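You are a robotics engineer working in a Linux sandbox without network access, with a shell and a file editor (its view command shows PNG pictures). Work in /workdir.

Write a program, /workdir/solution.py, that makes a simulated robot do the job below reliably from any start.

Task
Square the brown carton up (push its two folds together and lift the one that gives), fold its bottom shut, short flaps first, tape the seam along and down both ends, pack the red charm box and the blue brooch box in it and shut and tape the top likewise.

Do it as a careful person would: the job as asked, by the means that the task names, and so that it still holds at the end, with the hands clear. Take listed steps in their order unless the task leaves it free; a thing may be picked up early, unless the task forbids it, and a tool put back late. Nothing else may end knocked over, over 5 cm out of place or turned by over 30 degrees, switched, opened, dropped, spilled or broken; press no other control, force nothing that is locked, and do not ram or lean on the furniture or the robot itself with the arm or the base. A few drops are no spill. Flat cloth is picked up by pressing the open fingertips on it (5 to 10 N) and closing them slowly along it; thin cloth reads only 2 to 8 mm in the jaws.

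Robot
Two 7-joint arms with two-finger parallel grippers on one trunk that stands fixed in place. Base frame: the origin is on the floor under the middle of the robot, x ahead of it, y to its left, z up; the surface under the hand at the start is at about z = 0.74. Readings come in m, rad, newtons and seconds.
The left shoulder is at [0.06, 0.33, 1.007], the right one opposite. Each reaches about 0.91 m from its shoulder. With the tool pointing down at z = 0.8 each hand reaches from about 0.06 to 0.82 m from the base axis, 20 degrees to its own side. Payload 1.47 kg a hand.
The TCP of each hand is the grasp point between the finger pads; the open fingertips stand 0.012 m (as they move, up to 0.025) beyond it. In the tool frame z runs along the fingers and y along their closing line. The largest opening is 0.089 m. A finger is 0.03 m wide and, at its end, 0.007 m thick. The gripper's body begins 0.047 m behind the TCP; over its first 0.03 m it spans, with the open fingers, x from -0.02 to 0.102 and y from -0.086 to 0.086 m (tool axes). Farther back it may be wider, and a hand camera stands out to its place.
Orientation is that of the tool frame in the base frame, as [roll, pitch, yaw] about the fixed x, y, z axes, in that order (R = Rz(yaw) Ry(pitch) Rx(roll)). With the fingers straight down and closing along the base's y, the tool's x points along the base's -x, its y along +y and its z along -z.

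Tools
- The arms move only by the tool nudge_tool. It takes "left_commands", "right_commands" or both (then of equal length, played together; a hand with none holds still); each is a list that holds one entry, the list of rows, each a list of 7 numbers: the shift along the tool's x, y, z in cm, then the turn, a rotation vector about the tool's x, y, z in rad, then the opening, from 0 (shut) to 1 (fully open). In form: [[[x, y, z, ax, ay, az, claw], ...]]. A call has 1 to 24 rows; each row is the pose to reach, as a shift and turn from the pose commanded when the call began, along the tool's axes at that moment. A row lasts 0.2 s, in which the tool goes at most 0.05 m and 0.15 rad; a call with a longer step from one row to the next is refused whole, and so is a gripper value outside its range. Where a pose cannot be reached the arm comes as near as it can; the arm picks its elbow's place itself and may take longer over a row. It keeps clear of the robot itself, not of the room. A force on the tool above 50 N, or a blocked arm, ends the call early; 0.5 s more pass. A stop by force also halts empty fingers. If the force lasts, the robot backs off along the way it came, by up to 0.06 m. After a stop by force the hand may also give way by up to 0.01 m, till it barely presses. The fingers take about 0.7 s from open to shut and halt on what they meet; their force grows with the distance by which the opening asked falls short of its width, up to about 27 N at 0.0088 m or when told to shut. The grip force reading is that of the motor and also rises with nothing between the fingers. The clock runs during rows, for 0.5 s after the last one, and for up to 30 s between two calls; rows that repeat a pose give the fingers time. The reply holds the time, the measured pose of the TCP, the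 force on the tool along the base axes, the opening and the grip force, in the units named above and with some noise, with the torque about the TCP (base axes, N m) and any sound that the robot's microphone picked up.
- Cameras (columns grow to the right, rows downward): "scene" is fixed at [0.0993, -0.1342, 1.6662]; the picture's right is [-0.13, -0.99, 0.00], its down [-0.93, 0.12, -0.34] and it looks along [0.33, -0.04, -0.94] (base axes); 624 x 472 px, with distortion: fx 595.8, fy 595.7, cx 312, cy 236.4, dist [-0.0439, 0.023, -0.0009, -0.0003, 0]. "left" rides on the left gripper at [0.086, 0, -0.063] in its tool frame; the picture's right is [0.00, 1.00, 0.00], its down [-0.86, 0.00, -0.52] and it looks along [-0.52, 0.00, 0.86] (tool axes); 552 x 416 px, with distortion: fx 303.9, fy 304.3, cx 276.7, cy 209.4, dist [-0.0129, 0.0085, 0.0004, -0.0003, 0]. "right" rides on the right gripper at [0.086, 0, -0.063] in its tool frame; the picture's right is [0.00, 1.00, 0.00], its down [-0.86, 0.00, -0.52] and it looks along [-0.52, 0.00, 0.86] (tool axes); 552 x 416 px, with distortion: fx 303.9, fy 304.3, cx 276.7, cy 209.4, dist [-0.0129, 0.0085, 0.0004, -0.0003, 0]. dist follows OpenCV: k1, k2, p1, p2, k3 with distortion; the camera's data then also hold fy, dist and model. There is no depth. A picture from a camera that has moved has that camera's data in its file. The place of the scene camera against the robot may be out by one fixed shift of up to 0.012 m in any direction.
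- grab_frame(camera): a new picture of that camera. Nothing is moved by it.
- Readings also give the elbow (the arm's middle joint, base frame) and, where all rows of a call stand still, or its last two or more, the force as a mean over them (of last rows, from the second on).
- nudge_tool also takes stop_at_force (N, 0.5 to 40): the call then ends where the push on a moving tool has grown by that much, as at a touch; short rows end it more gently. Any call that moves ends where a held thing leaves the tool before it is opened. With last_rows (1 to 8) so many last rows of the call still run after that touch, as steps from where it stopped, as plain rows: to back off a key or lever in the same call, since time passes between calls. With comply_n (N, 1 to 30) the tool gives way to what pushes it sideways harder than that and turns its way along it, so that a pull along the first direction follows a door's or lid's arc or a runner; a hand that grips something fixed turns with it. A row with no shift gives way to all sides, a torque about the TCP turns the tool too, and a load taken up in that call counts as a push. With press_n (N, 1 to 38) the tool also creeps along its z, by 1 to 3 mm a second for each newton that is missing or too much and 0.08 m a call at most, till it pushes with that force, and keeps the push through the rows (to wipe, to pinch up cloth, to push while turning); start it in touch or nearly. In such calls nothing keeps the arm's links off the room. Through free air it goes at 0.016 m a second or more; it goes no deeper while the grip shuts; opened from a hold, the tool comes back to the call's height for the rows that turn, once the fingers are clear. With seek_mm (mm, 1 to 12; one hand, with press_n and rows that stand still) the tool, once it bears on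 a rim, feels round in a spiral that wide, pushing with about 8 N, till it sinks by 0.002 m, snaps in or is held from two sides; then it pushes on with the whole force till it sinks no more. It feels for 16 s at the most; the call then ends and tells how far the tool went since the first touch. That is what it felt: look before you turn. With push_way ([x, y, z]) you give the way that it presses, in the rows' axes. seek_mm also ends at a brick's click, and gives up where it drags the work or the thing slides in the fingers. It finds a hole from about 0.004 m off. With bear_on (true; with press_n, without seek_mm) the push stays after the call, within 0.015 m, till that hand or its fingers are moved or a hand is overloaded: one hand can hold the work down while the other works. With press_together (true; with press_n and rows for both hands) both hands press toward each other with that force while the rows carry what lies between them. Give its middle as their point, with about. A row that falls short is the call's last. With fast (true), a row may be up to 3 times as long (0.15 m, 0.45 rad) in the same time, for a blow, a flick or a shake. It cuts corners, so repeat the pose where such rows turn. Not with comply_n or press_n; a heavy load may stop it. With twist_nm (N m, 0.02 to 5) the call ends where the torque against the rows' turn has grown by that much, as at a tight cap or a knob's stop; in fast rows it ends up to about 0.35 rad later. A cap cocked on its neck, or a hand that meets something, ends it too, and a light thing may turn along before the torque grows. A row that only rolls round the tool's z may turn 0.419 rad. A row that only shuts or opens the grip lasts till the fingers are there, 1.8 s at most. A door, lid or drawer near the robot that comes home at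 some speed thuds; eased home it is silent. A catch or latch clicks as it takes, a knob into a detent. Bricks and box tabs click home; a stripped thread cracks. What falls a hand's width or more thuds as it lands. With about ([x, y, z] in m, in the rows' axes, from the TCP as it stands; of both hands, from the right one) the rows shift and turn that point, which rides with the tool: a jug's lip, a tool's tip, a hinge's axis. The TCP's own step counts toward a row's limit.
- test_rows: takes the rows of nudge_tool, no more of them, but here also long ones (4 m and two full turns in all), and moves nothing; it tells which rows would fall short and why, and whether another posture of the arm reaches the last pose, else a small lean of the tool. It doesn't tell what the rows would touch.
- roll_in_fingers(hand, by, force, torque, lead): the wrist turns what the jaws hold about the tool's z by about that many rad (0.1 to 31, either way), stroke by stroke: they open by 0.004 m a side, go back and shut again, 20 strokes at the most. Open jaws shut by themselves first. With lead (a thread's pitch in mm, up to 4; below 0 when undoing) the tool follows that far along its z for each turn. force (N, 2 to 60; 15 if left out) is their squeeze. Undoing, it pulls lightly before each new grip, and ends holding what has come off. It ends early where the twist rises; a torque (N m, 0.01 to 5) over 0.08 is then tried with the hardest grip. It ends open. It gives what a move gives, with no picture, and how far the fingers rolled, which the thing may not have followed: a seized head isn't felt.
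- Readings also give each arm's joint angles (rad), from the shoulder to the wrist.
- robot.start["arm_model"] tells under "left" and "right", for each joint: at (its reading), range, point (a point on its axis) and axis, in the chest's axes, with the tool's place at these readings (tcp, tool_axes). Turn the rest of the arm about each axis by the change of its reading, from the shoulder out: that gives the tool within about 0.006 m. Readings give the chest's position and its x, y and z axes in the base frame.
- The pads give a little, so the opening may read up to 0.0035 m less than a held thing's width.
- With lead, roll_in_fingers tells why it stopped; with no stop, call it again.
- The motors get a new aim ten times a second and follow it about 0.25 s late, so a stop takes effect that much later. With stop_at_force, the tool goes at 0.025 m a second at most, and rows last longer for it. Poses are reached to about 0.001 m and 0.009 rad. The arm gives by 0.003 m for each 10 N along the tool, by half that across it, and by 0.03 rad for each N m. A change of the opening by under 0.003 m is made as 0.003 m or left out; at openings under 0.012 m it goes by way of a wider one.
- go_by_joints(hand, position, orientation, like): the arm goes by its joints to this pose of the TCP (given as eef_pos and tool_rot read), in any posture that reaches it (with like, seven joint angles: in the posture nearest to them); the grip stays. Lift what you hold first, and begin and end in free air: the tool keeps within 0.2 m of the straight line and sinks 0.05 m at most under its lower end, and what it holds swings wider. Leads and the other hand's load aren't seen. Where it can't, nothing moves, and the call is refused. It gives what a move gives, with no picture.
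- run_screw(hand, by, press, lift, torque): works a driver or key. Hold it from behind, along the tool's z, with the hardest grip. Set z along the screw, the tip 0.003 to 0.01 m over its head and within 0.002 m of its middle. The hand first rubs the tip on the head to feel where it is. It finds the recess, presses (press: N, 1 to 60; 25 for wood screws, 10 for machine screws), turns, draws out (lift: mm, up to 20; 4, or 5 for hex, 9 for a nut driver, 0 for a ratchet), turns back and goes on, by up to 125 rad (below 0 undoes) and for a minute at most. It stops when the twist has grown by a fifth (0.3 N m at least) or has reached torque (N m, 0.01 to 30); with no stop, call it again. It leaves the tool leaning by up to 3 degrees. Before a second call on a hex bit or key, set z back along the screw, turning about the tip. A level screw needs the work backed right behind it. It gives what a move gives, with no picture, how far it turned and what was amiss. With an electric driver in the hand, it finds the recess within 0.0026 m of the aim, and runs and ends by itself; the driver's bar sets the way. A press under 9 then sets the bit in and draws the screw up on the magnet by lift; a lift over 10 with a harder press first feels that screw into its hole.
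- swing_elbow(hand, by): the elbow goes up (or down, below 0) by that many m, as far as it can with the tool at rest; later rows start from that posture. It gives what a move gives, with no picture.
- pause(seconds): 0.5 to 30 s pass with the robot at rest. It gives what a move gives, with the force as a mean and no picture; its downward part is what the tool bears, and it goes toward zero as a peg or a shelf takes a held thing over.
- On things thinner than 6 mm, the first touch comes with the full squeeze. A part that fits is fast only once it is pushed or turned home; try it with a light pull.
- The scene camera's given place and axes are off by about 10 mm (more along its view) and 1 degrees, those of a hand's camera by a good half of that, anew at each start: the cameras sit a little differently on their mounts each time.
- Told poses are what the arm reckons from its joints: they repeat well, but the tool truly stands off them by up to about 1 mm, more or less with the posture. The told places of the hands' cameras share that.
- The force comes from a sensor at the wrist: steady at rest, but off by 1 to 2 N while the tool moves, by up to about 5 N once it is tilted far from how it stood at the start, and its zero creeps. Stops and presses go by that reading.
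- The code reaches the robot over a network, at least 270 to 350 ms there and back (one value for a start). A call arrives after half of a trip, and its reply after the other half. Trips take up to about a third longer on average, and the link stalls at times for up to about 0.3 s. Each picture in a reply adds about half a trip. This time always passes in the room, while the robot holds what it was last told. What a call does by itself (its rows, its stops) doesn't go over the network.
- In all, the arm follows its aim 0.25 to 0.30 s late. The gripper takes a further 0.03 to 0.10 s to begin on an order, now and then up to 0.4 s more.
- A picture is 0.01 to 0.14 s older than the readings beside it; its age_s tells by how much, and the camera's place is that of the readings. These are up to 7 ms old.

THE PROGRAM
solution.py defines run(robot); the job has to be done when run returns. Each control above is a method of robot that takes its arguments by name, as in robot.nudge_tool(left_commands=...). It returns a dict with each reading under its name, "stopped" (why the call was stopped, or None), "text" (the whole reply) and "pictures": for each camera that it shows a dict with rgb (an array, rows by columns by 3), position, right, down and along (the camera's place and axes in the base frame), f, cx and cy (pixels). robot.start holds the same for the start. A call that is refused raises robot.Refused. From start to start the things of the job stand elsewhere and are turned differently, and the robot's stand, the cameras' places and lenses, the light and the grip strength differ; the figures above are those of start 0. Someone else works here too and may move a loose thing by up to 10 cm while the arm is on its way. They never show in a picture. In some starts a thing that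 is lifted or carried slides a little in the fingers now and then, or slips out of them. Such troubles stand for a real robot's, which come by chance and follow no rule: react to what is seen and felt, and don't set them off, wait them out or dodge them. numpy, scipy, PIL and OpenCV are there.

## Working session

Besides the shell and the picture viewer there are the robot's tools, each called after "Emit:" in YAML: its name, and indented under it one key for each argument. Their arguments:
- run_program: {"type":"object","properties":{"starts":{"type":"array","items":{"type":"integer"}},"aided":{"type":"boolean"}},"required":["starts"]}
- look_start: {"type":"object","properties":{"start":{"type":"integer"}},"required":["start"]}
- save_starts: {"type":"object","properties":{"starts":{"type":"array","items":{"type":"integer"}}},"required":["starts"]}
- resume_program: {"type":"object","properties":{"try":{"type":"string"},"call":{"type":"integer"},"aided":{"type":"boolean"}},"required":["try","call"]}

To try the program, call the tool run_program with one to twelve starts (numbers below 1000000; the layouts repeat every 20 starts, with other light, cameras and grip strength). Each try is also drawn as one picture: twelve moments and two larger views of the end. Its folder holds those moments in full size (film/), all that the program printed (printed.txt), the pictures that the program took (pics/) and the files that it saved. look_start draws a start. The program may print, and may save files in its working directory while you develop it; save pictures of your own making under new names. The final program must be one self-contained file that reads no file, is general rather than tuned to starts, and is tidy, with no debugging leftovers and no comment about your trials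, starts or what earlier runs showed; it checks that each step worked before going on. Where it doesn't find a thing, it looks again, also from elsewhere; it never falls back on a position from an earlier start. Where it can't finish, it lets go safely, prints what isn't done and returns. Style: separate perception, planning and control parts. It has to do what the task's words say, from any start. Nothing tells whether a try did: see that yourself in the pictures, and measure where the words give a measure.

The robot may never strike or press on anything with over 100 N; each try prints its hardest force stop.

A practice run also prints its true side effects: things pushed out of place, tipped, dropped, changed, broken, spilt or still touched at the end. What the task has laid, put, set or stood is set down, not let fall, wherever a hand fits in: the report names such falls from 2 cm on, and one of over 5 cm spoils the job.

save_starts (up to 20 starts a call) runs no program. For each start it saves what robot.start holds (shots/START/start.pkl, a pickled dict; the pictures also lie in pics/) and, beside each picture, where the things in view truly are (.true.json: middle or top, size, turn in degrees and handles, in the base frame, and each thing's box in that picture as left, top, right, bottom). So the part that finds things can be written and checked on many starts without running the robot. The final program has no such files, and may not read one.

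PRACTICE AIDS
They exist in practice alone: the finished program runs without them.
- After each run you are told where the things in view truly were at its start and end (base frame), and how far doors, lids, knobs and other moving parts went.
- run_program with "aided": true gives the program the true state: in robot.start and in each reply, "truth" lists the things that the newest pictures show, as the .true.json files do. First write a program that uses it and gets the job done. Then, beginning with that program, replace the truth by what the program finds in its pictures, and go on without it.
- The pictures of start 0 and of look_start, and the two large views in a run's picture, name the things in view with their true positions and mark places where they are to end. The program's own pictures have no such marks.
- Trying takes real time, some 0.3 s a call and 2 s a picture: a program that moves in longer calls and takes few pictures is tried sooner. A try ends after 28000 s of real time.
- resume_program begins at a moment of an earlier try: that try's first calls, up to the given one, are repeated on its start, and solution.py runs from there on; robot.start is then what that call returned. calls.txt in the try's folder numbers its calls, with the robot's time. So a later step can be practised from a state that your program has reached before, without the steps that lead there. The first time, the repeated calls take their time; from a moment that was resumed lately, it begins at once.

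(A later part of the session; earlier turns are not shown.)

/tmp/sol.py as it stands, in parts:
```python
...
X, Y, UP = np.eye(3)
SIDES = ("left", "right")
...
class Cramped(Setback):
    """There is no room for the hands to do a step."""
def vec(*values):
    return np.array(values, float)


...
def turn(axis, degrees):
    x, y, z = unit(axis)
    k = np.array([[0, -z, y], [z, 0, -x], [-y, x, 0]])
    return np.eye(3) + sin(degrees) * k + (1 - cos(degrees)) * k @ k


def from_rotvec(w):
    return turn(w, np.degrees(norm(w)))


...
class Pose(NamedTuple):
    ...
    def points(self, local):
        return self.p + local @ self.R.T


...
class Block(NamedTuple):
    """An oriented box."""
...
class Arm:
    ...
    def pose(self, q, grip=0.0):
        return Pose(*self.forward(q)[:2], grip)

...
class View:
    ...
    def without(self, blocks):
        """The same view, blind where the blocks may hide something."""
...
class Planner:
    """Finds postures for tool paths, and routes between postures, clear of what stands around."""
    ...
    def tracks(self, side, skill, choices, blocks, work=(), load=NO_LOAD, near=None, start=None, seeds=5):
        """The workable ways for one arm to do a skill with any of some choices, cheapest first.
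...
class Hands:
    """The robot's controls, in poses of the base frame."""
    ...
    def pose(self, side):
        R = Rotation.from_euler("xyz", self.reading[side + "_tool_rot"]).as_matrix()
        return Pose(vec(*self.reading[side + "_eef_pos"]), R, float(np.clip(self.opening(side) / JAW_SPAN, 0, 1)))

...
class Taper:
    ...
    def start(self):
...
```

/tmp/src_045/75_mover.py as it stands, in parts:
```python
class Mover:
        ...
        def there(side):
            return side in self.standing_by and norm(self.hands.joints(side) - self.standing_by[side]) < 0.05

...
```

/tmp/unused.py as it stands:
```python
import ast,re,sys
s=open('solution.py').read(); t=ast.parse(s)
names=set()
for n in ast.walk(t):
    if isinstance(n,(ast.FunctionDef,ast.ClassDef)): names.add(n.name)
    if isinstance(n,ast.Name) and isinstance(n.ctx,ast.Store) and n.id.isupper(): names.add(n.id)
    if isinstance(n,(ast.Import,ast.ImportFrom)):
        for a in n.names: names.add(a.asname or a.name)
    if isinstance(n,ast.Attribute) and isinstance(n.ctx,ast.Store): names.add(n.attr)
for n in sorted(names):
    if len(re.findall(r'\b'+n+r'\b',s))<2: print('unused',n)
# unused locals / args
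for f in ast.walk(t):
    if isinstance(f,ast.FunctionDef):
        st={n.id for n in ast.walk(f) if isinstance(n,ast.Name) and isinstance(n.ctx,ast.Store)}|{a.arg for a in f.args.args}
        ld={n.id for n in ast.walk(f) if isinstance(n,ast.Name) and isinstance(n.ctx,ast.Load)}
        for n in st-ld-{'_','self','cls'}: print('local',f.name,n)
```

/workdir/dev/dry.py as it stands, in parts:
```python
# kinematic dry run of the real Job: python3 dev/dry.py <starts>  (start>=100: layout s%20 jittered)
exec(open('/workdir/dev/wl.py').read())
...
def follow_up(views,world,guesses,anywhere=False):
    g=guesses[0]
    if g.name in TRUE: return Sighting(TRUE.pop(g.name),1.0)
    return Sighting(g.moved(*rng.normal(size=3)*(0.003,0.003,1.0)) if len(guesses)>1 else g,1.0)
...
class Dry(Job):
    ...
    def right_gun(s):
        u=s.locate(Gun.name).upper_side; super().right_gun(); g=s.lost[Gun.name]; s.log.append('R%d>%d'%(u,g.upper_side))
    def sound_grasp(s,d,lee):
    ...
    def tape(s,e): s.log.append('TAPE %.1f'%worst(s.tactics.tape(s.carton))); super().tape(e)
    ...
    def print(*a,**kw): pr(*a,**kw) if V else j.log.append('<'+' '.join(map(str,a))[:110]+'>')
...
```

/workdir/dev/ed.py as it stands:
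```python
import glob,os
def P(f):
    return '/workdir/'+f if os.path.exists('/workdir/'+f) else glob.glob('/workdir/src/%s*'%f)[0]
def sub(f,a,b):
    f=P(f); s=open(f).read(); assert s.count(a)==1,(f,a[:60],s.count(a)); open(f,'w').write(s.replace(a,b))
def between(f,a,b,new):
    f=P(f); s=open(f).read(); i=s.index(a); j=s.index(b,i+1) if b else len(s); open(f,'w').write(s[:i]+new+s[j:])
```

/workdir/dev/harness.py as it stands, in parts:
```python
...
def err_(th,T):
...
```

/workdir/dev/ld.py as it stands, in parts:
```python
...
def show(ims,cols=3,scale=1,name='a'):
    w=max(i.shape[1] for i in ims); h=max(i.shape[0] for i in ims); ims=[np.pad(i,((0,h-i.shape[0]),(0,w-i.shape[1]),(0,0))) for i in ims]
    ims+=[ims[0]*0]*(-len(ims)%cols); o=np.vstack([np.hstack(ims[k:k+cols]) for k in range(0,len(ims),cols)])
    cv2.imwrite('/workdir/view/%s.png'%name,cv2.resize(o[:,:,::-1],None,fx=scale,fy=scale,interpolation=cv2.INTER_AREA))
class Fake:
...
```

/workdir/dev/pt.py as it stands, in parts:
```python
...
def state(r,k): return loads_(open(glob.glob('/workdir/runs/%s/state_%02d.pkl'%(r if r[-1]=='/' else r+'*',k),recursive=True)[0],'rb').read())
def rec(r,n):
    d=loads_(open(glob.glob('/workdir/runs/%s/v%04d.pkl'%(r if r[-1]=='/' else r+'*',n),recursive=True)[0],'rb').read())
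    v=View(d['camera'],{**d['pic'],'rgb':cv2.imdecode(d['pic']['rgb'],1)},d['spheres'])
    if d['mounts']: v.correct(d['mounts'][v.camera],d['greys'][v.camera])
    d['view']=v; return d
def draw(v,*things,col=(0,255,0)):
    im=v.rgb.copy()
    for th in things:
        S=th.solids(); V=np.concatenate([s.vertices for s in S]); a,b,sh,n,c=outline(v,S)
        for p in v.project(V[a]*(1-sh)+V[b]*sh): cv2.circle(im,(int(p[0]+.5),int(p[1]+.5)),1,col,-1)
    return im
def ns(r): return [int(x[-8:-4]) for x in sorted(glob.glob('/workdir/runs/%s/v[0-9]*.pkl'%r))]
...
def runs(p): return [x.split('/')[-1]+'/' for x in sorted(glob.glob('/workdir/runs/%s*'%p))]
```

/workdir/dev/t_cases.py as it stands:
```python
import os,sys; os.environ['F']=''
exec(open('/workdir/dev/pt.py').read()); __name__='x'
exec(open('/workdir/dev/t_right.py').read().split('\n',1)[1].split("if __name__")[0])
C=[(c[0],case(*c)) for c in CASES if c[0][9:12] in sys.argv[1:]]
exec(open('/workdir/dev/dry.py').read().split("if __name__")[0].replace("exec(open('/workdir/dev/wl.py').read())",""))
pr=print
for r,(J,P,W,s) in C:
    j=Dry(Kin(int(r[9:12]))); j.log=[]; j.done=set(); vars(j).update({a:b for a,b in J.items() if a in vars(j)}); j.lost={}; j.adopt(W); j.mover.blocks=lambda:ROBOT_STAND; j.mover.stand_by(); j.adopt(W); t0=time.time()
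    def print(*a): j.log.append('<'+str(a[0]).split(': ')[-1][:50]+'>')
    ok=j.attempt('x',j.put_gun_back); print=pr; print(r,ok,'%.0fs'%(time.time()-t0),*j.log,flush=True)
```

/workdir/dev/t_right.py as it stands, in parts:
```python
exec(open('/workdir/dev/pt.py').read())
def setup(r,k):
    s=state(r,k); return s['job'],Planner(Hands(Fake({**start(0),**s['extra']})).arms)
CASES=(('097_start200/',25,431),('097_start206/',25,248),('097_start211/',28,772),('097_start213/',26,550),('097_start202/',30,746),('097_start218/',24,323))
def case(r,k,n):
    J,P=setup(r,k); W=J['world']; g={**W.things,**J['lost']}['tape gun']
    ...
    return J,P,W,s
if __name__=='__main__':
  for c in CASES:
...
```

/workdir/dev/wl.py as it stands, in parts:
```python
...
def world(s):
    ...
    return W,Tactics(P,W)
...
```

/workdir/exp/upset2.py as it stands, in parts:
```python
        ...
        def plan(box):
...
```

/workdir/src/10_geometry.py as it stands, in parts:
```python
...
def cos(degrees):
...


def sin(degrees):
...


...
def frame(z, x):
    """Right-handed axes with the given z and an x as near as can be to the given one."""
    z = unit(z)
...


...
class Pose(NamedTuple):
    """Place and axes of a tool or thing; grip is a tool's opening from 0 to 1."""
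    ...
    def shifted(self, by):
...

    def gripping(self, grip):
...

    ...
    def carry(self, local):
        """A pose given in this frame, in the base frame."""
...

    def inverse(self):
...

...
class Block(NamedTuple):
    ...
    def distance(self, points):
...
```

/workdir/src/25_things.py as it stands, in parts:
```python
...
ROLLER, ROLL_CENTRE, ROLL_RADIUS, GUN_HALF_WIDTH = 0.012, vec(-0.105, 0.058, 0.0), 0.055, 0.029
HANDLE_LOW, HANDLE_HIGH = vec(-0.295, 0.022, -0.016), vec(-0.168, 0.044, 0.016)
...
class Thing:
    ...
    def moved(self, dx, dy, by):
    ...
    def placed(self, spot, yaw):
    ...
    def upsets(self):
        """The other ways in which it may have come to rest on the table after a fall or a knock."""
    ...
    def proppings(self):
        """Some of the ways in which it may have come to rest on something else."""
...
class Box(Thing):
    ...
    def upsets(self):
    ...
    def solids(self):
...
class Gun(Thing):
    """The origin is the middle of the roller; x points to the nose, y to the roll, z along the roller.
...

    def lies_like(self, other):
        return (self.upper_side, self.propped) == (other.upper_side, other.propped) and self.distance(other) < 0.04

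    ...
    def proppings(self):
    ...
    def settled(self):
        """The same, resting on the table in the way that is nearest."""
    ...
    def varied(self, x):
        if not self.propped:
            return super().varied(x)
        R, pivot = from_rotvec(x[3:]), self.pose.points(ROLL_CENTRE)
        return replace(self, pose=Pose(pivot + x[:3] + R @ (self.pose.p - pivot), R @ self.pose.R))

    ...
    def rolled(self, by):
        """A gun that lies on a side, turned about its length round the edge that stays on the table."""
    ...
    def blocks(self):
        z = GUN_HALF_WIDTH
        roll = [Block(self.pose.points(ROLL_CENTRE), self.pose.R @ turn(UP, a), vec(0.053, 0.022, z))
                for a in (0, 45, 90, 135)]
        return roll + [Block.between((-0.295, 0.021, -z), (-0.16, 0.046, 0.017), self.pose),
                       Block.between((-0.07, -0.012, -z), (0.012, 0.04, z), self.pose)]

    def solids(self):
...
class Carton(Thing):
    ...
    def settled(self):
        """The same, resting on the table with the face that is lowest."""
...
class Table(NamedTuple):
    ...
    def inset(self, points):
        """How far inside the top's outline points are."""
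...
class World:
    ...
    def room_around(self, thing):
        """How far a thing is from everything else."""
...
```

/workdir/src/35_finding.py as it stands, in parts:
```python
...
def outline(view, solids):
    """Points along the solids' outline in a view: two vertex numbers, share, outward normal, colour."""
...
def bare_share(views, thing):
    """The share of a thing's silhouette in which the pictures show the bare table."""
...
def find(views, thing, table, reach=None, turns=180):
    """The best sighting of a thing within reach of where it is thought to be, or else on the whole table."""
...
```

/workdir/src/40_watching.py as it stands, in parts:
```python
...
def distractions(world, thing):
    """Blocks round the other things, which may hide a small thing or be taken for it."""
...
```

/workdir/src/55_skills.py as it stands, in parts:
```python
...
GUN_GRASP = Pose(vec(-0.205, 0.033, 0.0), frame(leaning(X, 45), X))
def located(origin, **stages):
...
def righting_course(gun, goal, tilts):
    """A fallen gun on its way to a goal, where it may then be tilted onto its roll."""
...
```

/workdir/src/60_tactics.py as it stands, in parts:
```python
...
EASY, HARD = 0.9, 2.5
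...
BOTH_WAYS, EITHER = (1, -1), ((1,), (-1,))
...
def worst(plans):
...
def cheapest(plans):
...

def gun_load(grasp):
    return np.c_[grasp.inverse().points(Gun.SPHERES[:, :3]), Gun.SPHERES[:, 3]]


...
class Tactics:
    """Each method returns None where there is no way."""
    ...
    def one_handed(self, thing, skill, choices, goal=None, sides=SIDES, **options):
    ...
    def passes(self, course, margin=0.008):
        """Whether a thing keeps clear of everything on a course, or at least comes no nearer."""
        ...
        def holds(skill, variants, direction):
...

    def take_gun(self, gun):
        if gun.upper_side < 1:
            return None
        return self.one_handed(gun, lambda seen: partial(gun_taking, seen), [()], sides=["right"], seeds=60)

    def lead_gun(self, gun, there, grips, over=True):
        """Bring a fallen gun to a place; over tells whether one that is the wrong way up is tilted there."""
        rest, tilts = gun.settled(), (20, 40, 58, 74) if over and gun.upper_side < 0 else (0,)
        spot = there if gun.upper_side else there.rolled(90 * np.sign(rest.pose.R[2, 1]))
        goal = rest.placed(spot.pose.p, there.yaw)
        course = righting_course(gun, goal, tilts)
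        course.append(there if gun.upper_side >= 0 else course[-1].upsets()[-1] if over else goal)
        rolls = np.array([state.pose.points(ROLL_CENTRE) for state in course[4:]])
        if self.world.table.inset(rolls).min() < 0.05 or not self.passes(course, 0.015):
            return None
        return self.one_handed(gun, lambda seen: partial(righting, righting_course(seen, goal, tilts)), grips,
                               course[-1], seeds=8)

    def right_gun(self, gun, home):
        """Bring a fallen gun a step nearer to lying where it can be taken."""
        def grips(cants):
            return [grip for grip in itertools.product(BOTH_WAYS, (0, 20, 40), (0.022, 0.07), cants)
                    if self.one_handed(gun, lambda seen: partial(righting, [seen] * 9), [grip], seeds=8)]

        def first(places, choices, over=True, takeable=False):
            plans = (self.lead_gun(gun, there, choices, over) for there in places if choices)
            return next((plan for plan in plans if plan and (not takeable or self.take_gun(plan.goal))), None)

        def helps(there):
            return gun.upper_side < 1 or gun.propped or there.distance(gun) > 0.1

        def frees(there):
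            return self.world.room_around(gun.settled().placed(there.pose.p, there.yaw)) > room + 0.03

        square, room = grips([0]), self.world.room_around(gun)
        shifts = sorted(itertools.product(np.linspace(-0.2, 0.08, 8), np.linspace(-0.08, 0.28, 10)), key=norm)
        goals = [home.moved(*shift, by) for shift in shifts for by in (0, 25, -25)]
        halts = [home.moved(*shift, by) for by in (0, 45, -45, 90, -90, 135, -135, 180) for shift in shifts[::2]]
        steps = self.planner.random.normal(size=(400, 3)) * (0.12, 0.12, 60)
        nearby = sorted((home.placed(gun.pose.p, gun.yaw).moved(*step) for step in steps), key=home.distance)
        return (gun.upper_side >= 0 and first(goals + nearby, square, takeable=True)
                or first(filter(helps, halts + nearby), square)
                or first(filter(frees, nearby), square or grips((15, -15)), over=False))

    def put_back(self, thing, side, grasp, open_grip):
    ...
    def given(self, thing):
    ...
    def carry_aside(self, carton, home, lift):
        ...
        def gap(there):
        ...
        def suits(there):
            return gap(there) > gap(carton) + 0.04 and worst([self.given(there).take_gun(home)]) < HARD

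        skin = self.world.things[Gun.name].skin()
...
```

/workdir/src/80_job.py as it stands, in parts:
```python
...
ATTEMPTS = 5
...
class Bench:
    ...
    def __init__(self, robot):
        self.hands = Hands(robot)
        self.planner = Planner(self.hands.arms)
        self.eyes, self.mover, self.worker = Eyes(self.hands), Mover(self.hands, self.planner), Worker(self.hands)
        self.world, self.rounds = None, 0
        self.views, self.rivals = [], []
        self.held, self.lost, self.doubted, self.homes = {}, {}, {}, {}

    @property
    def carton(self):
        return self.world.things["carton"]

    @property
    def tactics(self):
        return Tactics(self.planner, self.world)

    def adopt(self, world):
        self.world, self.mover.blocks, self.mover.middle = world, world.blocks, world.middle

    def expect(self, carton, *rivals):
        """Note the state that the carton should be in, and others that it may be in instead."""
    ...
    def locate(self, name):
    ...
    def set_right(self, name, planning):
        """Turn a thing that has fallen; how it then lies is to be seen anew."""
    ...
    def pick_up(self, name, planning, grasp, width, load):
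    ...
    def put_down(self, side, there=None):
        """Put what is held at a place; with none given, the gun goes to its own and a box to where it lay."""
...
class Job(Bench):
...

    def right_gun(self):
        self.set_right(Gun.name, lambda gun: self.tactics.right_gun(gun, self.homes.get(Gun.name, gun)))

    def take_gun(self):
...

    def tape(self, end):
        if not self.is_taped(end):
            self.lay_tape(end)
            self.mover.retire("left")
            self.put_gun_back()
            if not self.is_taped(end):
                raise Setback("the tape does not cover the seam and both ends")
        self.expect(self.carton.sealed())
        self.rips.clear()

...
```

Emit:
resume_program:
  try: "097_start200"
  call: 253
  aided: true

```text
start 200: the program ran to its end; ended at 1007 s after 267 calls; force stops 0; side effects: none; picture: runs/099_start200/film.png
truly, at the start (base frame, m): brown carton middle [0.413, -0.212, 0.742], turned -109.0 degrees; red charm box middle [0.511, 0.015, 0.755], turned 173.0 degrees; brown carton inside top [0.371, -0.198, 0.818], turned -109.0 degrees; blue brooch box middle [0.338, -0.003, 0.757], turned 3.0 degrees; brown carton back top flap middle [0.449, -0.383, 0.751], turned to 0.0 degrees (shut 90.0, open 0.0); brown carton back wall middle [0.365, -0.354, 0.751], turned to 178.0 degrees (shut 90.0, open 0.0); red tape gun middle [0.385, -0.55, 0.769], turned 1.0 degrees; brown carton front top flap middle [0.497, -0.241, 0.742], turned to 0.0 degrees (shut 90.0, open 0.0); brown carton back bottom flap middle [0.281, -0.326, 0.751], turned to 0.0 degrees (shut 90.0, open 0.0); brown carton left top flap middle [0.503, -0.211, 0.748], turned to 0.0 degrees (shut 90.0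, open 0.0); carton leaflet middle [0.668, -0.22, 0.873], turned -88.0 degrees; brown carton left wall middle [0.423, -0.184, 0.748], turned to 2.0 degrees (shut 90.0, open 0.0); brown carton left bottom flap middle [0.342, -0.156, 0.748], turned to 0.0 degrees (shut 90.0, open 0.0); brown carton front bottom flap middle [0.329, -0.184, 0.742], turned to 0.0 degrees (shut 90.0, open 0.0)
truly, at the end (base frame, m): brown carton middle [0.392, -0.356, 0.866], turned 161.0 degrees; red charm box middle [0.425, 0.047, 0.755], turned 173.0 degrees; brown carton inside top [0.367, -0.428, 0.911], turned 161.0 degrees; blue brooch box middle [0.619, -0.624, 0.757], turned 86.0 degrees; brown carton back bottom flap middle [0.346, -0.474, 0.944], turned to 44.9 degrees (shut 90.0, open 0.0); brown carton left bottom flap middle [0.43, -0.449, 0.914], turned to 88.4 degrees (shut 90.0, open 0.0); brown carton front bottom flap middle [0.382, -0.384, 0.941], turned to 52.0 degrees (shut 90.0, open 0.0); brown carton right bottom flap middle [0.299, -0.406, 0.914], turned to 88.1 degrees (shut 90.0, open 0.0); brown carton back wall middle [0.338, -0.5, 0.866], turned to 91.8 degrees (shut 90.0, open 0.0); brown carton left wall middle [0.466, -0.462, 0.866], turned to 88.2 degrees (shut 90.0, open 0.0); brown carton right wall middle [0.264, -0.393, 0.866], turned to 88.2 degrees (shut 90.0, open 0.0); brown carton back top flap middle [0.338, -0.5, 0.778], turned to -0.0 degrees (shut 90.0, open 0.0); red tape gun middle [0.535, 0.102, 0.769], turned -102.0 degrees; brown carton left top flap middle [0.465, -0.462, 0.782], turned to 0.7 degrees (shut 90.0, open 0.0)
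truly, parts that move: brown carton back top flap turns from 90 (shut) to 0 (open) degrees: 0 at the start, -0.1 to 2 on the way, -0 at the end; brown carton back wall turns from 90 (shut) to 0 (open) degrees: 178 at the start, 45 to 178 on the way, 91.8 at the end; brown carton front top flap turns from 90 (shut) to 0 (open) degrees: 0 at the start, -1 to 1.1 on the way, 0.1 at the end; brown carton back bottom flap turns from 90 (shut) to 0 (open) degrees: 0 at the start, -2.2 to 90.3 on the way, 44.9 at the end; brown carton left top flap turns from 90 (shut) to 0 (open) degrees: 0 at the start, 0 to 0.7 on the way, 0.7 at the end; brown carton left wall turns from 90 (shut) to 0 (open) degrees: 2 at the start, 2 to 135 on the way, 88.2 at the end; brown carton left bottom flap turns from 90 (shut) to 0 (open) degrees: 0 at the start, 0 to 122.8 on the way, 88.4 at the end; brown carton front bottom flap turns from 90 (shut) to 0 (open) degrees: 0 at the start, -0.1 to 90.7 on the way, 52 at the end
Could not tape the bottom yet: the hands have no room at the tape gun
Could not tape the bottom yet: the hands have no room at the tape gun
Could not tape the bottom yet: the hands have no room at the tape gun
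Could not tape the bottom yet: the hands have no room at the tape gun
Could not tape the bottom yet: the hands have no room at the tape gun
end #520 t=979 real 962
```

Emit:
resume_program:
  try: "097_start218"
  call: 258
  aided: true

```text
start 218: the program ran to its end; ended at 859 s after 225 calls; force stops 0; side effects: none; picture: runs/100_start218/film.png
truly, at the start (base frame, m): brown carton middle [0.56, -0.093, 0.742], turned -97.0 degrees; red charm box middle [0.704, 0.07, 0.755], turned 66.0 degrees; brown carton inside top [0.516, -0.088, 0.818], turned -97.0 degrees; blue brooch box middle [0.557, 0.104, 0.757], turned -14.0 degrees; brown carton back bottom flap middle [0.454, -0.231, 0.751], turned to 0.0 degrees (shut 90.0, open 0.0); brown carton back wall middle [0.542, -0.242, 0.751], turned to 178.0 degrees (shut 90.0, open 0.0); brown carton front bottom flap middle [0.472, -0.082, 0.742], turned to 0.0 degrees (shut 90.0, open 0.0); brown carton back top flap middle [0.63, -0.252, 0.751], turned to 0.0 degrees (shut 90.0, open 0.0); brown carton left bottom flap middle [0.479, -0.053, 0.748], turned to 0.0 degrees (shut 90.0, open 0.0); brown carton left wall middle [0.564, -0.063, 0.748], turned to 2.0 degrees (shut 90.0, open 0.0); red tape gun middle [0.55, -0.457, 0.769], turned -2.0 degrees; brown carton front top flap middle [0.648, -0.104, 0.742], turned to 0.0 degrees (shut 90.0, open 0.0); brown carton left top flap middle [0.648, -0.073, 0.748], turned to 0.0 degrees (shut 90.0, open 0.0)
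truly, at the end (base frame, m): brown carton middle [0.527, 0.022, 0.866], turned 168.0 degrees; red charm box middle [0.704, 0.07, 0.755], turned 66.0 degrees; brown carton inside top [0.511, -0.053, 0.911], turned 168.0 degrees; blue brooch box middle [0.557, 0.104, 0.757], turned -14.0 degrees; brown carton right bottom flap middle [0.44, -0.039, 0.913], turned to 90.0 degrees (shut 90.0, open 0.0); brown carton front bottom flap middle [0.519, -0.015, 0.917], turned to 90.3 degrees (shut 90.0, open 0.0); brown carton right wall middle [0.403, -0.03, 0.866], turned to 87.4 degrees (shut 90.0, open 0.0); brown carton back bottom flap middle [0.497, -0.089, 0.917], turned to 90.3 degrees (shut 90.0, open 0.0); brown carton left bottom flap middle [0.575, -0.065, 0.913], turned to 90.0 degrees (shut 90.0, open 0.0); brown carton back wall middle [0.489, -0.126, 0.866], turned to 92.6 degrees (shut 90.0, open 0.0); brown carton right top flap middle [0.403, -0.029, 0.782], turned to 0.1 degrees (shut 90.0, open 0.0); brown carton left wall middle [0.612, -0.074, 0.866], turned to 87.4 degrees (shut 90.0, open 0.0); brown carton front top flap middle [0.527, 0.022, 0.778], turned to 0.5 degrees (shut 90.0, open 0.0)
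truly, parts that move: brown carton back bottom flap turns from 90 (shut) to 0 (open) degrees: 0 at the start, -2.2 to 90.3 on the way, 90.3 at the end; brown carton back wall turns from 90 (shut) to 0 (open) degrees: 178 at the start, 45 to 178 on the way, 92.6 at the end; brown carton front bottom flap turns from 90 (shut) to 0 (open) degrees: 0 at the start, -0.9 to 90.7 on the way, 90.3 at the end; brown carton back top flap turns from 90 (shut) to 0 (open) degrees: 0 at the start, 0 to 1.8 on the way, 0.9 at the end; brown carton left bottom flap turns from 90 (shut) to 0 (open) degrees: 0 at the start, 0 to 138 on the way, 90 at the end; brown carton left wall turns from 90 (shut) to 0 (open) degrees: 2 at the start, 2 to 135 on the way, 87.4 at the end; brown carton front top flap turns from 90 (shut) to 0 (open) degrees: 0 at the start, -1 to 0.5 on the way, 0.5 at the end; brown carton left top flap turns from 90 (shut) to 0 (open) degrees: 0 at the start, 0 to 0.2 on the way, 0.2 at the end
end #483 t=859 real 790
```

```bash
cd /workdir; grep -v "bear\|see [0-9]" runs/099_start200/log.txt | cut -c1-170 | head -50
```

```text
   #258 see red box s0.58 err 1,1,0/-0.5 up [0. 0. 1.] at [0.468 0.041] -104
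   #258 see tape gun s0.90 err 1,0,3/0.8 up [ 0.1 -0.3  1. ] at [0.433 0.018] -136
[6] tape the bottom #258 t=487 real 17 cpu 7
   #264 at tape gun cost 0.48 {'l': (-1, 0, 0.022, 0)} err -1,-1,2/1.5 
   #295 at tape gun cost 0.46 {'l': (-1, 0, 0.022, 0)} err 2,0,0/1.6 
   #298 see tape gun s0.56 err 2,1,0/1.2 up [0. 0. 1.] at [0.536 0.009] -124
   #308 see tape gun s0.89 err 2,-0,0/1.6 up [0. 0. 1.] at [ 0.499 -0.035] -102
Could not tape the bottom yet: the hands have no room at the tape gun
   #320 at carton cost 1.66 {'l': (1, 55, 20), 'r': (-1, 55, 20)} err 0,-2,1/-0.9 -> 365,-428,162 sk87 90,90,47,55
   #342 at tape gun cost 0.47 {'l': (-1, 0, 0.07, 0)} err 2,0,0/1.4 
   #373 at tape gun cost 0.47 {'l': (-1, 0, 0.022, 0)} err 2,1,0/1.6 
   #376 see tape gun s0.56 err 2,1,0/1.5 up [0. 0. 1.] at [0.513 0.007] -129
   #391 at tape gun cost 0.50 {'l': (-1, 0, 0.022, 0)} err 1,1,0/1.4 
   #394 see tape gun s0.51 err 2,-4,0/1.7 up [0. 0. 1.] at [ 0.494 -0.039] -100
   #405 see red box s1.00 err 0,1,0/-0.8 up [0. 0. 1.] at [0.441 0.054] -108
   #405 see tape gun s0.92 err 1,-0,0/1.5 up [0. 0. 1.] at [0.486 0.06 ] -149
   #414 at tape gun cost 0.64 {'l': (1, 0, 0.07, 0)} err 2,-1,0/0.6 
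   #431 see red box s0.95 err 0,1,0/-2.3 up [0. 0. 1.] at [0.425 0.048] -99
   #439 at tape gun cost 0.33 {'l': (1, 0, 0.07, 0)} err 2,1,0/0.6 
   #453 see tape gun s0.85 err 2,1,0/2.3 up [0. 0. 1.] at [ 0.463 -0.028] -100
Could not tape the bottom yet: the hands have no room at the tape gun
   #462 at blue box cost 0.79 {'l': (1,)} err 1,2,0/-0.7 
   #472 held blue box s0.86 d [-2.  0. -1.] [ 0.   1.9 -0. ] err 4,0,-1/0.4
   #475 nudge_tool stopped in row 13 (left hand): the force on the tool changed by as muc
Could not tape the bottom yet: the hands have no room at the tape gun
   #491 at blue box cost 0.37 {'r': (-1,)} err 2,-0,0/0.8 
   #503 held blue box s1.00 d [-1.  0.  1.] [ 0. -1. -0.] err -1,-0,1/0.3
   #506 nudge_tool stopped in row 13 (right hand): the force on the tool changed by as mu
Could not tape the bottom yet: the hands have no room at the tape gun
Could not tape the bottom yet: the hands have no room at the tape gun
end #520 t=979 real 962
```

View /workdir/runs/099_start200/film.png

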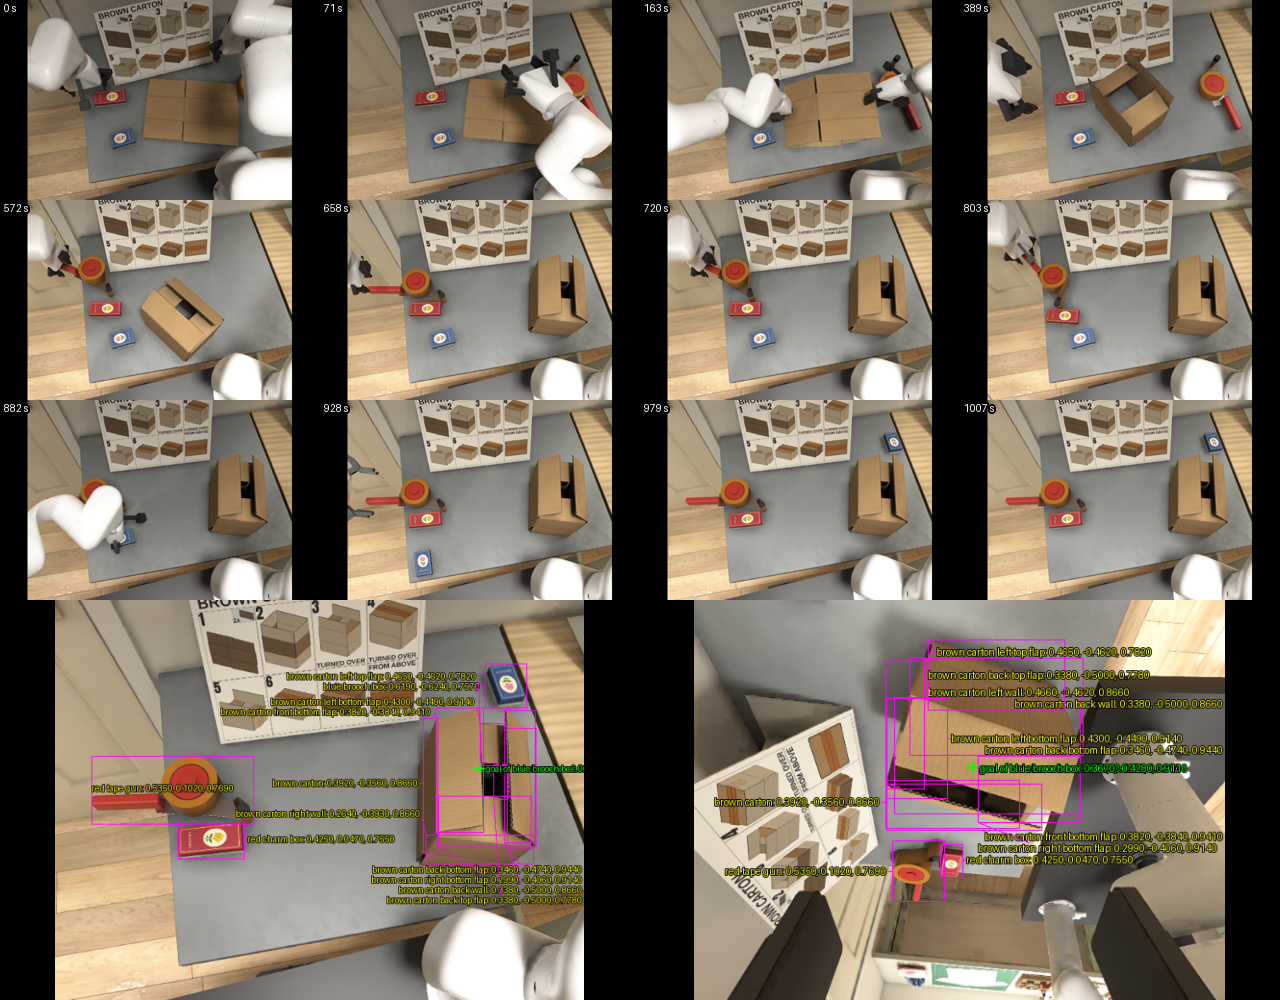

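```bash
cd /workdir && python3 - <<'E'
exec(open('dev/ed.py').read())
sub('60','''            return gap(there) > gap(carton) + 0.04 and worst([self.given(there).take_gun(home)]) < HARD
''','''            then = self.given(there)
            return gap(there) > gap(carton) + 0.04 and then.world.room_around(home) > 0.025 and then.take_gun(home)
''')
E
cat > dev/t_hand.py <<'E'
exec(open('/workdir/dev/pt.py').read())
for r in runs('097'):
    s=state(r,6); J=s['job']; W=J['world']; P=Planner(Hands(Fake({**start(0),**s['extra']})).arms); T=Tactics(P,W); home=J['homes']['tape gun']; t=time.time()
    shifts = sorted(itertools.product(np.linspace(-0.2, 0.08, 8), np.linspace(-0.08, 0.28, 10)), key=norm)
    pl=[home.moved(*sh,by) for sh in shifts for by in (0,-25,-50,25)]
    pl=[g for g in pl if W.room_around(g)>0.02 and W.table.inset(g.pose.points(ROLL_CENTRE))>0.06]
    ok=[]
    for g in pl:
        a=T.put_back(g,'left',GUN_GRASP,0.55)
        if a and T.take_gun(g): ok.append(max(a.cost,T.take_gun(g).cost))
        if len(ok)>5: break
    print(r,len(pl),np.round(ok,1),'%.0fs'%(time.time()-t),flush=True)
E
timeout 500 python3 dev/t_hand.py
```

```text
097_start200/ 82 [] 0s
097_start201/ 177 [1.6 0.9 1.  1.  0.9 1.6] 1s
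097_start202/ 84 [1.6 2.7 2.4 2.2 2.2] 1s
097_start203/ 148 [1.3 1.6 1.  1.5 2.4 2.1] 1s
097_start204/ 124 [0.8 1.  1.4 0.8 1.  0.8] 1s
097_start206/ 154 [1.3 1.  0.8 1.5 0.9 1.9] 1s
097_start208/ 57 [2.  2.1 1.7 2.1 2.2 2.5] 1s
097_start210/ 163 [1.2 1.  0.8 1.1 1.7 1. ] 1s
097_start211/ 148 [0.8 0.8 0.9 1.  0.9 0.8] 1s
097_start213/ 127 [1.7 2.5 1.6 2.1 2.2 1.7] 1s
097_start215/ 130 [2.4 2.1 2.4] 1s
097_start218/ 168 [1.8 0.9 0.8 1.5 0.8 0.8] 1s
```

```bash
cd /workdir && python3 - <<'E'
exec(open('dev/ed.py').read())
sub('60','''    def take_gun(self, gun):
        if gun.upper_side < 1:
            return None
        return self.one_handed(gun, lambda seen: partial(gun_taking, seen), [()], sides=["right"], seeds=60)
''','''    def take_gun(self, gun, side="right"):
        if gun.upper_side < 1:
            return None
        return self.one_handed(gun, lambda seen: partial(gun_taking, seen), [()], sides=[side], seeds=60)

    def passing_place(self, home):
        """The gun at a free place near its own, where the left hand can put it and the right hand take it."""
        def free(there):
            return self.world.table.inset(there.roll_centre) > 0.05 and self.world.room_around(there) > 0.02

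        return next((there for there in filter(free, places_around(home, (0, -25, -50, -75, 25)))
                     if worst([self.take_gun(there, side) for side in SIDES]) < HARD), None)
''')
sub('60','''def gun_load(grasp):''','''def places_around(home, turns):
    """The gun at its own place and ever further from it, mostly toward the middle of the table."""
    shifts = sorted(itertools.product(np.linspace(-0.2, 0.08, 8), np.linspace(-0.08, 0.28, 10)), key=norm)
    return [home.moved(*shift, by) for shift in shifts for by in turns]


def gun_load(grasp):''')
between('60','        shifts = sorted(itertools.product(np.linspace(-0.2, 0.08, 8), np.linspace(-0.08, 0.28, 10)), key=norm)\n        goals','        steps = self.planner','''        goals = places_around(home, (0, 25, -25))
        halts = [halt for by in (0, 45, -45, 90, -90, 135, -135, 180) for halt in places_around(home, [by])[::2]]
''')
sub('60','np.array([state.pose.points(ROLL_CENTRE) for state in course[4:]])','np.array([state.roll_centre for state in course[4:]])')
sub('25','''    def lies_like(self, other):''','''    @property
    def roll_centre(self):
        return self.pose.points(ROLL_CENTRE)

    def lies_like(self, other):''')
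sub('25','R, pivot = from_rotvec(x[3:]), self.pose.points(ROLL_CENTRE)','R, pivot = from_rotvec(x[3:]), self.roll_centre')
sub('25','''        roll = [Block(self.pose.points(ROLL_CENTRE), self.pose.R @ turn(UP, a), vec(0.053, 0.022, z))
                for a in (0, 45, 90, 135)]
''','''        roll = [Block(self.roll_centre, self.pose.R @ turn(UP, a), vec(0.053, 0.022, z)) for a in (0, 45, 90, 135)]
''')
between('80','    def right_gun(self):','    def tape(self, end):','''    def pick_up_gun(self, side):
        self.pick_up(Gun.name, partial(self.tactics.take_gun, side=side), GUN_GRASP, HANDLE_HIGH[1] - HANDLE_LOW[1],
                     gun_load(GUN_GRASP))

    def right_gun(self):
        """The left hand takes a gun that it can pass to the right one; any other is set right where it is."""
        gun = self.locate(Gun.name)
        home = self.homes.get(Gun.name, gun)
        if self.tactics.take_gun(gun, "left") and self.tactics.passing_place(home):
            self.pick_up_gun("left")
        else:
            self.set_right(Gun.name, partial(self.tactics.right_gun, home=home))

    def take_gun(self):
        for _ in range(ATTEMPTS):
            if "left" in self.held:
                self.put_down("left", self.tactics.passing_place(self.homes[Gun.name]))
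            if "right" in self.held:
                return
            if self.tactics.take_gun(self.locate(Gun.name)):
                return self.pick_up_gun("right")
            self.right_gun()
        raise Cramped("the hands have no room at the tape gun")

''')
sub('dev/dry.py',"g=s.lost[Gun.name]; s.log.append('R%d>%d'%(u,g.upper_side))","g=s.lost.get(Gun.name); s.log.append('R%d>%d'%(u,g.upper_side) if g else 'RPASS')")
E
(timeout 500 python3 dev/t_cases.py 200 206 211 202 218 > /tmp/f1.txt 2>&1 &) ; timeout 400 python3 dev/faults.py dgh 14 17 4:6 062; sleep 20; cat /tmp/f1.txt | sed 's/the hands have no room at the tape gun/NR/g'
```

```text
ok2 ok2 ok1 ok2 ok2 ok1 ok2 ok1 ok2 ok1 ok1 ok1 ok2 ok1 ok1 ok2 ok2 ok2 ok1 ok25 ok2 ok1 ok1 ok1 097_start200/ True 15s <NR> tipp righ 2.2 R1>1 gun_ 1.9
097_start206/ True 5s <NR> tipp righ 2.6 R0>1 gun_
097_start211/ True 3s <NR> tipp 1.3 righ 1.1 R1>1 gun_ 1.4
097_start202/ True 15s righ 1.6 R-1>-1 righ 1.5 R-1>-1 righ 2.3 R-1>0 righ R0>1 gun_ 1.6
097_start218/ True 1s righ 2.4 R-1>-1 righ 2.0 R-1>0 righ R0>1 gun_
```

```bash
cd /workdir && python3 - <<'E'
__name__='x'
exec(open('dev/t_right.py').read())
r='097_start213/'; J,P=setup(r,26); W=J['world']; D=[rec(r,n) for n in ns(r) if 511<n<=547]; T={k:v for d in D for k,v in d['T'].items()}
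V=[d['view'] for d in D]; t=time.time(); s=follow_up(V,W,[J['homes']['tape gun']],True); print(len(V),'%.0fs'%(time.time()-t),s.support,s.thing.propped,s.thing.pose.R[2],err_(s.thing,T))
views=[v.without(distractions(W,s.thing)) for v in V]
S=sorted((find(views,u,W.table) for u in s.thing.upsets()+s.thing.proppings()),key=lambda s:-s.support)
for x in S[:4]: print('   %.2f %.2f'%(x.support,bare_share(views,x.thing)),x.thing.propped,err_(x.thing,T),x.thing.pose.R[2])
g=S[0].thing; W.things['tape gun']=g; print(W.table.inset(g.roll_centre),W.room_around(g)); p=Tactics(P,W).right_gun(g,J['homes']['tape gun']); print(p and (p.cost,[t.choice for t in p.tracks.values()]))
ims=[draw(v,g) for v in V if len(outline(v,g.solids())[0])>10]; show(ims[:3],3,0.8)
E
```

```text
10 10s 0.35772357723577236 False [0. 0. 1.] -191,-17,-17/175.8
   0.51 0.11 False -190,24,-21/171.5 [ 0.  0. -1.]
   0.46 0.35 True -1,-2,7/7.3 [ 0.366  0.021 -0.931]
   0.46 0.12 True -4,18,10/-2.7 [ 0.078  0.434 -0.898]
   0.39 0.23 True 2,2,4/-1.8 [0.166 0.981 0.1  ]
-0.02253775054799345 -0.0016096758700114844
None
```

View /workdir/view/a.png

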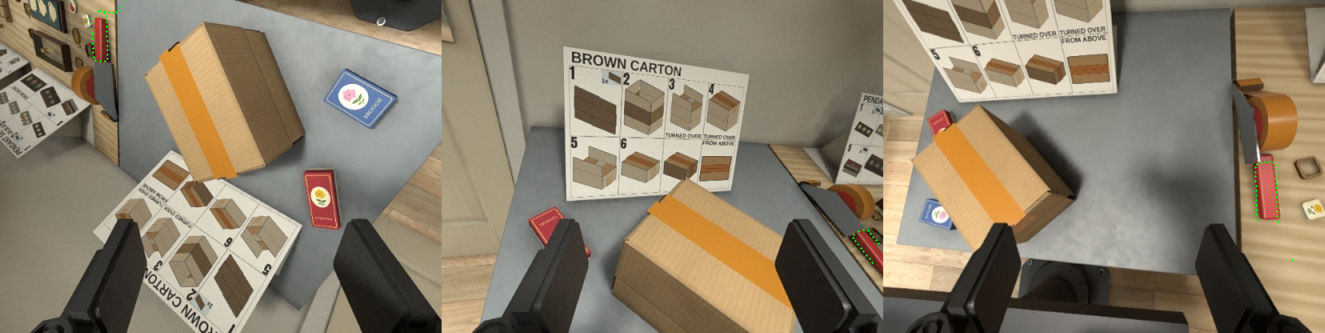

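```bash
cd /workdir && cat src/*.py > solution.py && awk 'length>120{print FILENAME": "FNR": "length}' src/*.py; python3 /tmp/unused.py solution.py 2>&1 | tail -5; python3 -m pyflakes solution.py 2>&1 | head; (timeout 300 python3 dev/dry.py 3 107 | cut -c1-300) ; sed -n '/    def lead_gun/,/    def put_back/p' src/60_tactics.py
```

```text
local likely_places score
python3.13: No module named pyflakes
3 n447 67s drag squa tipp 1.0 shor carr long gun_ TAPE 1.6 .........yy tipp 1.3 tipp carr box_ pack box_ pack shor carr long gun_ TAPE 1.4 y.........y
107 n446 49s drag squa tipp 1.0 shor carr long gun_ TAPE 1.4 yyy tipp tipp carr box_ pack box_ pack shor carr long 1.7 gun_ TAPE 1.1 yyy
    def lead_gun(self, gun, there, grips, over=True):
        """Bring a fallen gun to a place; over tells whether one that is the wrong way up is tilted there."""
        rest, tilts = gun.settled(), (20, 40, 58, 74) if over and gun.upper_side < 0 else (0,)
        spot = there if gun.upper_side else there.rolled(90 * np.sign(rest.pose.R[2, 1]))
        goal = rest.placed(spot.pose.p, there.yaw)
        course = righting_course(gun, goal, tilts)
        course.append(there if gun.upper_side >= 0 else course[-1].upsets()[-1] if over else goal)
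        rolls = np.array([state.roll_centre for state in course[4:]])
        if self.world.table.inset(rolls).min() < 0.05 or not self.passes(course, 0.015):
            return None
        return self.one_handed(gun, lambda seen: partial(righting, righting_course(seen, goal, tilts)), grips,
                               course[-1], seeds=8)

    def right_gun(self, gun, home):
        """Bring a fallen gun a step nearer to lying where it can be taken."""
        def grips(cants):
            return [grip for grip in itertools.product(BOTH_WAYS, (0, 20, 40), (0.022, 0.07), cants)
                    if self.one_handed(gun, lambda seen: partial(righting, [seen] * 9), [grip], seeds=8)]

        def first(places, choices, over=True, takeable=False):
            plans = (self.lead_gun(gun, there, choices, over) for there in places if choices)
            return next((plan for plan in plans if plan and (not takeable or self.take_gun(plan.goal))), None)

        def helps(there):
            return gun.upper_side < 1 or gun.propped or there.distance(gun) > 0.1

        def frees(there):
            return self.world.room_around(gun.settled().placed(there.pose.p, there.yaw)) > room + 0.03

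        square, room = grips([0]), self.world.room_around(gun)
        goals = places_around(home, (0, 25, -25))
        halts = [halt for by in (0, 45, -45, 90, -90, 135, -135, 180) for halt in places_around(home, [by])[::2]]
        steps = self.planner.random.normal(size=(400, 3)) * (0.12, 0.12, 60)
        nearby = sorted((home.placed(gun.pose.p, gun.yaw).moved(*step) for step in steps), key=home.distance)
        return (gun.upper_side >= 0 and first(goals + nearby, square, takeable=True)
                or first(filter(helps, halts + nearby), square)
                or first(filter(frees, nearby), square or grips((15, -15)), over=False))

    def put_back(self, thing, side, grasp, open_grip):
```

```bash
cd /workdir && python3 - <<'E'
exec(open('dev/ed.py').read())
between('55','def righting(course','def putting_back','''def gun_reaching(gun, camera, lean, tailward, cant):
    """Bring the jaws round a fallen gun: round its handle if it lies, round its roll if it stands."""
    up = gun.settled().pose.R[2]
    spot, grip = (GUN_GRASP.p - X * tailward, 0.6) if gun.upper_side else (ROLL_CENTRE + up * 0.03, 1.0)
    around = Pose(spot, turn(X, cant) @ frame(X * sin(lean) - up * cos(lean), X * camera), grip)
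    return located(gun.pose, hover=[around.shifted(up * 0.085)], near=[around])


def righting(course, *way):
    """Lead a gun that lies, with its head on the table; carry one that stands, and nudge it over."""
    gun = course[0]
    reach = gun_reaching(gun, *way)
    grasp = gun.pose.inverse().carry(*reach["near"])
    *holds, last = (there.pose.carry(grasp).gripping(0.0) for there in course[1:])
    free = last.gripping(0.7 if gun.upper_side else 1.0)
    if gun.upper_side:
        leave = [free._replace(R=hold.R) for hold in reversed(holds[6:])]
    else:
        arc = ((0.012, 0.0), (0.05, 0.024), (0.1, 0.024))
        leave = [free.shifted(UP * rise - course[-1].pose.R[:, 2] * by) for by, rise in arc]
    return dict(reach, carry=[hold.shifted(UP * 0.003) for hold in holds], down=[last], release=[free],
                leave=[*leave, leave[-1].shifted(UP * 0.085)])


''')
between('60','    def lead_gun','    def put_back','''    def lead_gun(self, gun, there, ways, over):
        """Bring a fallen gun to a place; over tells whether one that is the wrong way up is tilted there."""
        rest, tilts = gun.settled(), (20, 40, 58, 74) if over and gun.upper_side < 0 else (0,)
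        spot = there if gun.upper_side else there.rolled(90 * np.sign(rest.pose.R[2, 1]))
        goal = rest.placed(spot.pose.p, there.yaw)
        course = righting_course(gun, goal, tilts)
        course.append(there if gun.upper_side >= 0 else course[-1].upsets()[-1] if over else goal)
        rolls = np.array([state.roll_centre for state in course[4:]])
        if self.world.table.inset(rolls).min() < 0.05 or not self.passes(course, 0.015):
            return None
        return self.one_handed(gun, lambda seen: partial(righting, righting_course(seen, goal, tilts)), ways,
                               course[-1], seeds=8)

    def gun_reaches(self, gun, cants):
        """The ways in which a hand can get at a fallen gun, canted to its side by one of some angles."""
        return [way for way in itertools.product(BOTH_WAYS, (0, 20, 40), (0.022, 0.07), cants)
                if self.one_handed(gun, lambda seen: partial(gun_reaching, seen), [way], seeds=8)]

    def right_gun(self, gun, home):
        """Bring a fallen gun to lie where it can be taken, or a step nearer to that, or at least into the open."""
        def best(places, ways, over=True, takeable=False):
            plans = filter(None, (self.lead_gun(gun, there, ways, over) for there in places if ways))
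            return cheapest(itertools.islice((plan for plan in plans if not takeable or self.take_gun(plan.goal)), 4))

        def helps(there):
            return gun.upper_side < 1 or gun.propped or there.distance(gun) > 0.1

        def frees(there):
            return self.world.room_around(gun.settled().placed(there.pose.p, there.yaw)) > room + 0.03

        upright, room = self.gun_reaches(gun, [0]), self.world.room_around(gun)
        goals = places_around(home, (0, 25, -25))
        halts = [halt for by in (0, 45, -45, 90, -90, 135, -135, 180) for halt in places_around(home, [by])[::2]]
        steps = self.planner.random.normal(size=(400, 3)) * (0.12, 0.12, 60)
        nearby = sorted((home.placed(gun.pose.p, gun.yaw).moved(*step) for step in steps), key=home.distance)
        return (gun.upper_side >= 0 and best(goals + nearby, upright, takeable=True)
                or best(filter(helps, halts + nearby), upright)
                or best(filter(frees, nearby), upright or self.gun_reaches(gun, (15, -15)), over=False))

''')
E
grep -n "def carry(self, local)" -A3 src/10_geometry.py; grep -n "^class Pose" -A6 src/10_geometry.py
(timeout 500 python3 dev/t_cases.py 200 206 211 202 218 > /tmp/f1.txt 2>&1; timeout 200 python3 dev/faults.py dgh 5 8 2:3 062_start55 >> /tmp/f1.txt; timeout 200 python3 dev/faults.py gd 14 17 1:2 062_start47 >> /tmp/f1.txt ) & timeout 400 python3 dev/faults.py dgh 5 8 6:8 062; wait; cat /tmp/f1.txt | sed 's/the hands have no room at the tape gun/NR/g'
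```

```text
128:    def carry(self, local):
129-        """A pose given in this frame, in the base frame."""
130-        return Pose(self.p + self.R @ local.p, self.R @ local.R, local.grip)
131-
112:class Pose(NamedTuple):
113-    """Place and axes of a tool or thing; grip is a tool's opening from 0 to 1."""
114-    p: np.ndarray
115-    R: np.ndarray
116-    grip: float = 0.0
117-
118-    def shifted(self, by):
ok2 ok2 ok1 ok1 ok1 ok17 ok6 ok2 ok2 ok1 ok3 ok2 ok2 ok2 ok2 ok1 ok4 ok2 ok30 ok1 ok2 ok3 ok2 ok2 097_start200/ True 18s <NR> tipp righ 2.2 R1>1 gun_ 1.9
097_start206/ True 8s <NR> tipp righ R0>1 gun_
097_start211/ True 3s <NR> tipp 1.3 righ 1.1 R1>1 gun_ 1.3
097_start202/ True 17s righ 1.6 R-1>-1 righ 1.5 R-1>-1 righ 2.0 R-1>0 righ R0>1 gun_ 2.5
097_start218/ True 1s righ 1.0 R-1>-1 righ R-1>0 righ R0>1 gun_
ok2 ok2 
```

```bash
cd /workdir && cat src/*.py > solution.py && awk 'length>120{print FILENAME": "FNR": "length}' src/*.py; python3 /tmp/unused.py solution.py | tail -3; rm -rf bak/src_101; mkdir bak/src_101; cp src/*.py bak/src_101/; cp solution.py bak/solution_101.py; tail -4 solution.py
```

```text
local likely_places score


def run(robot):
    Job(robot).do()
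```

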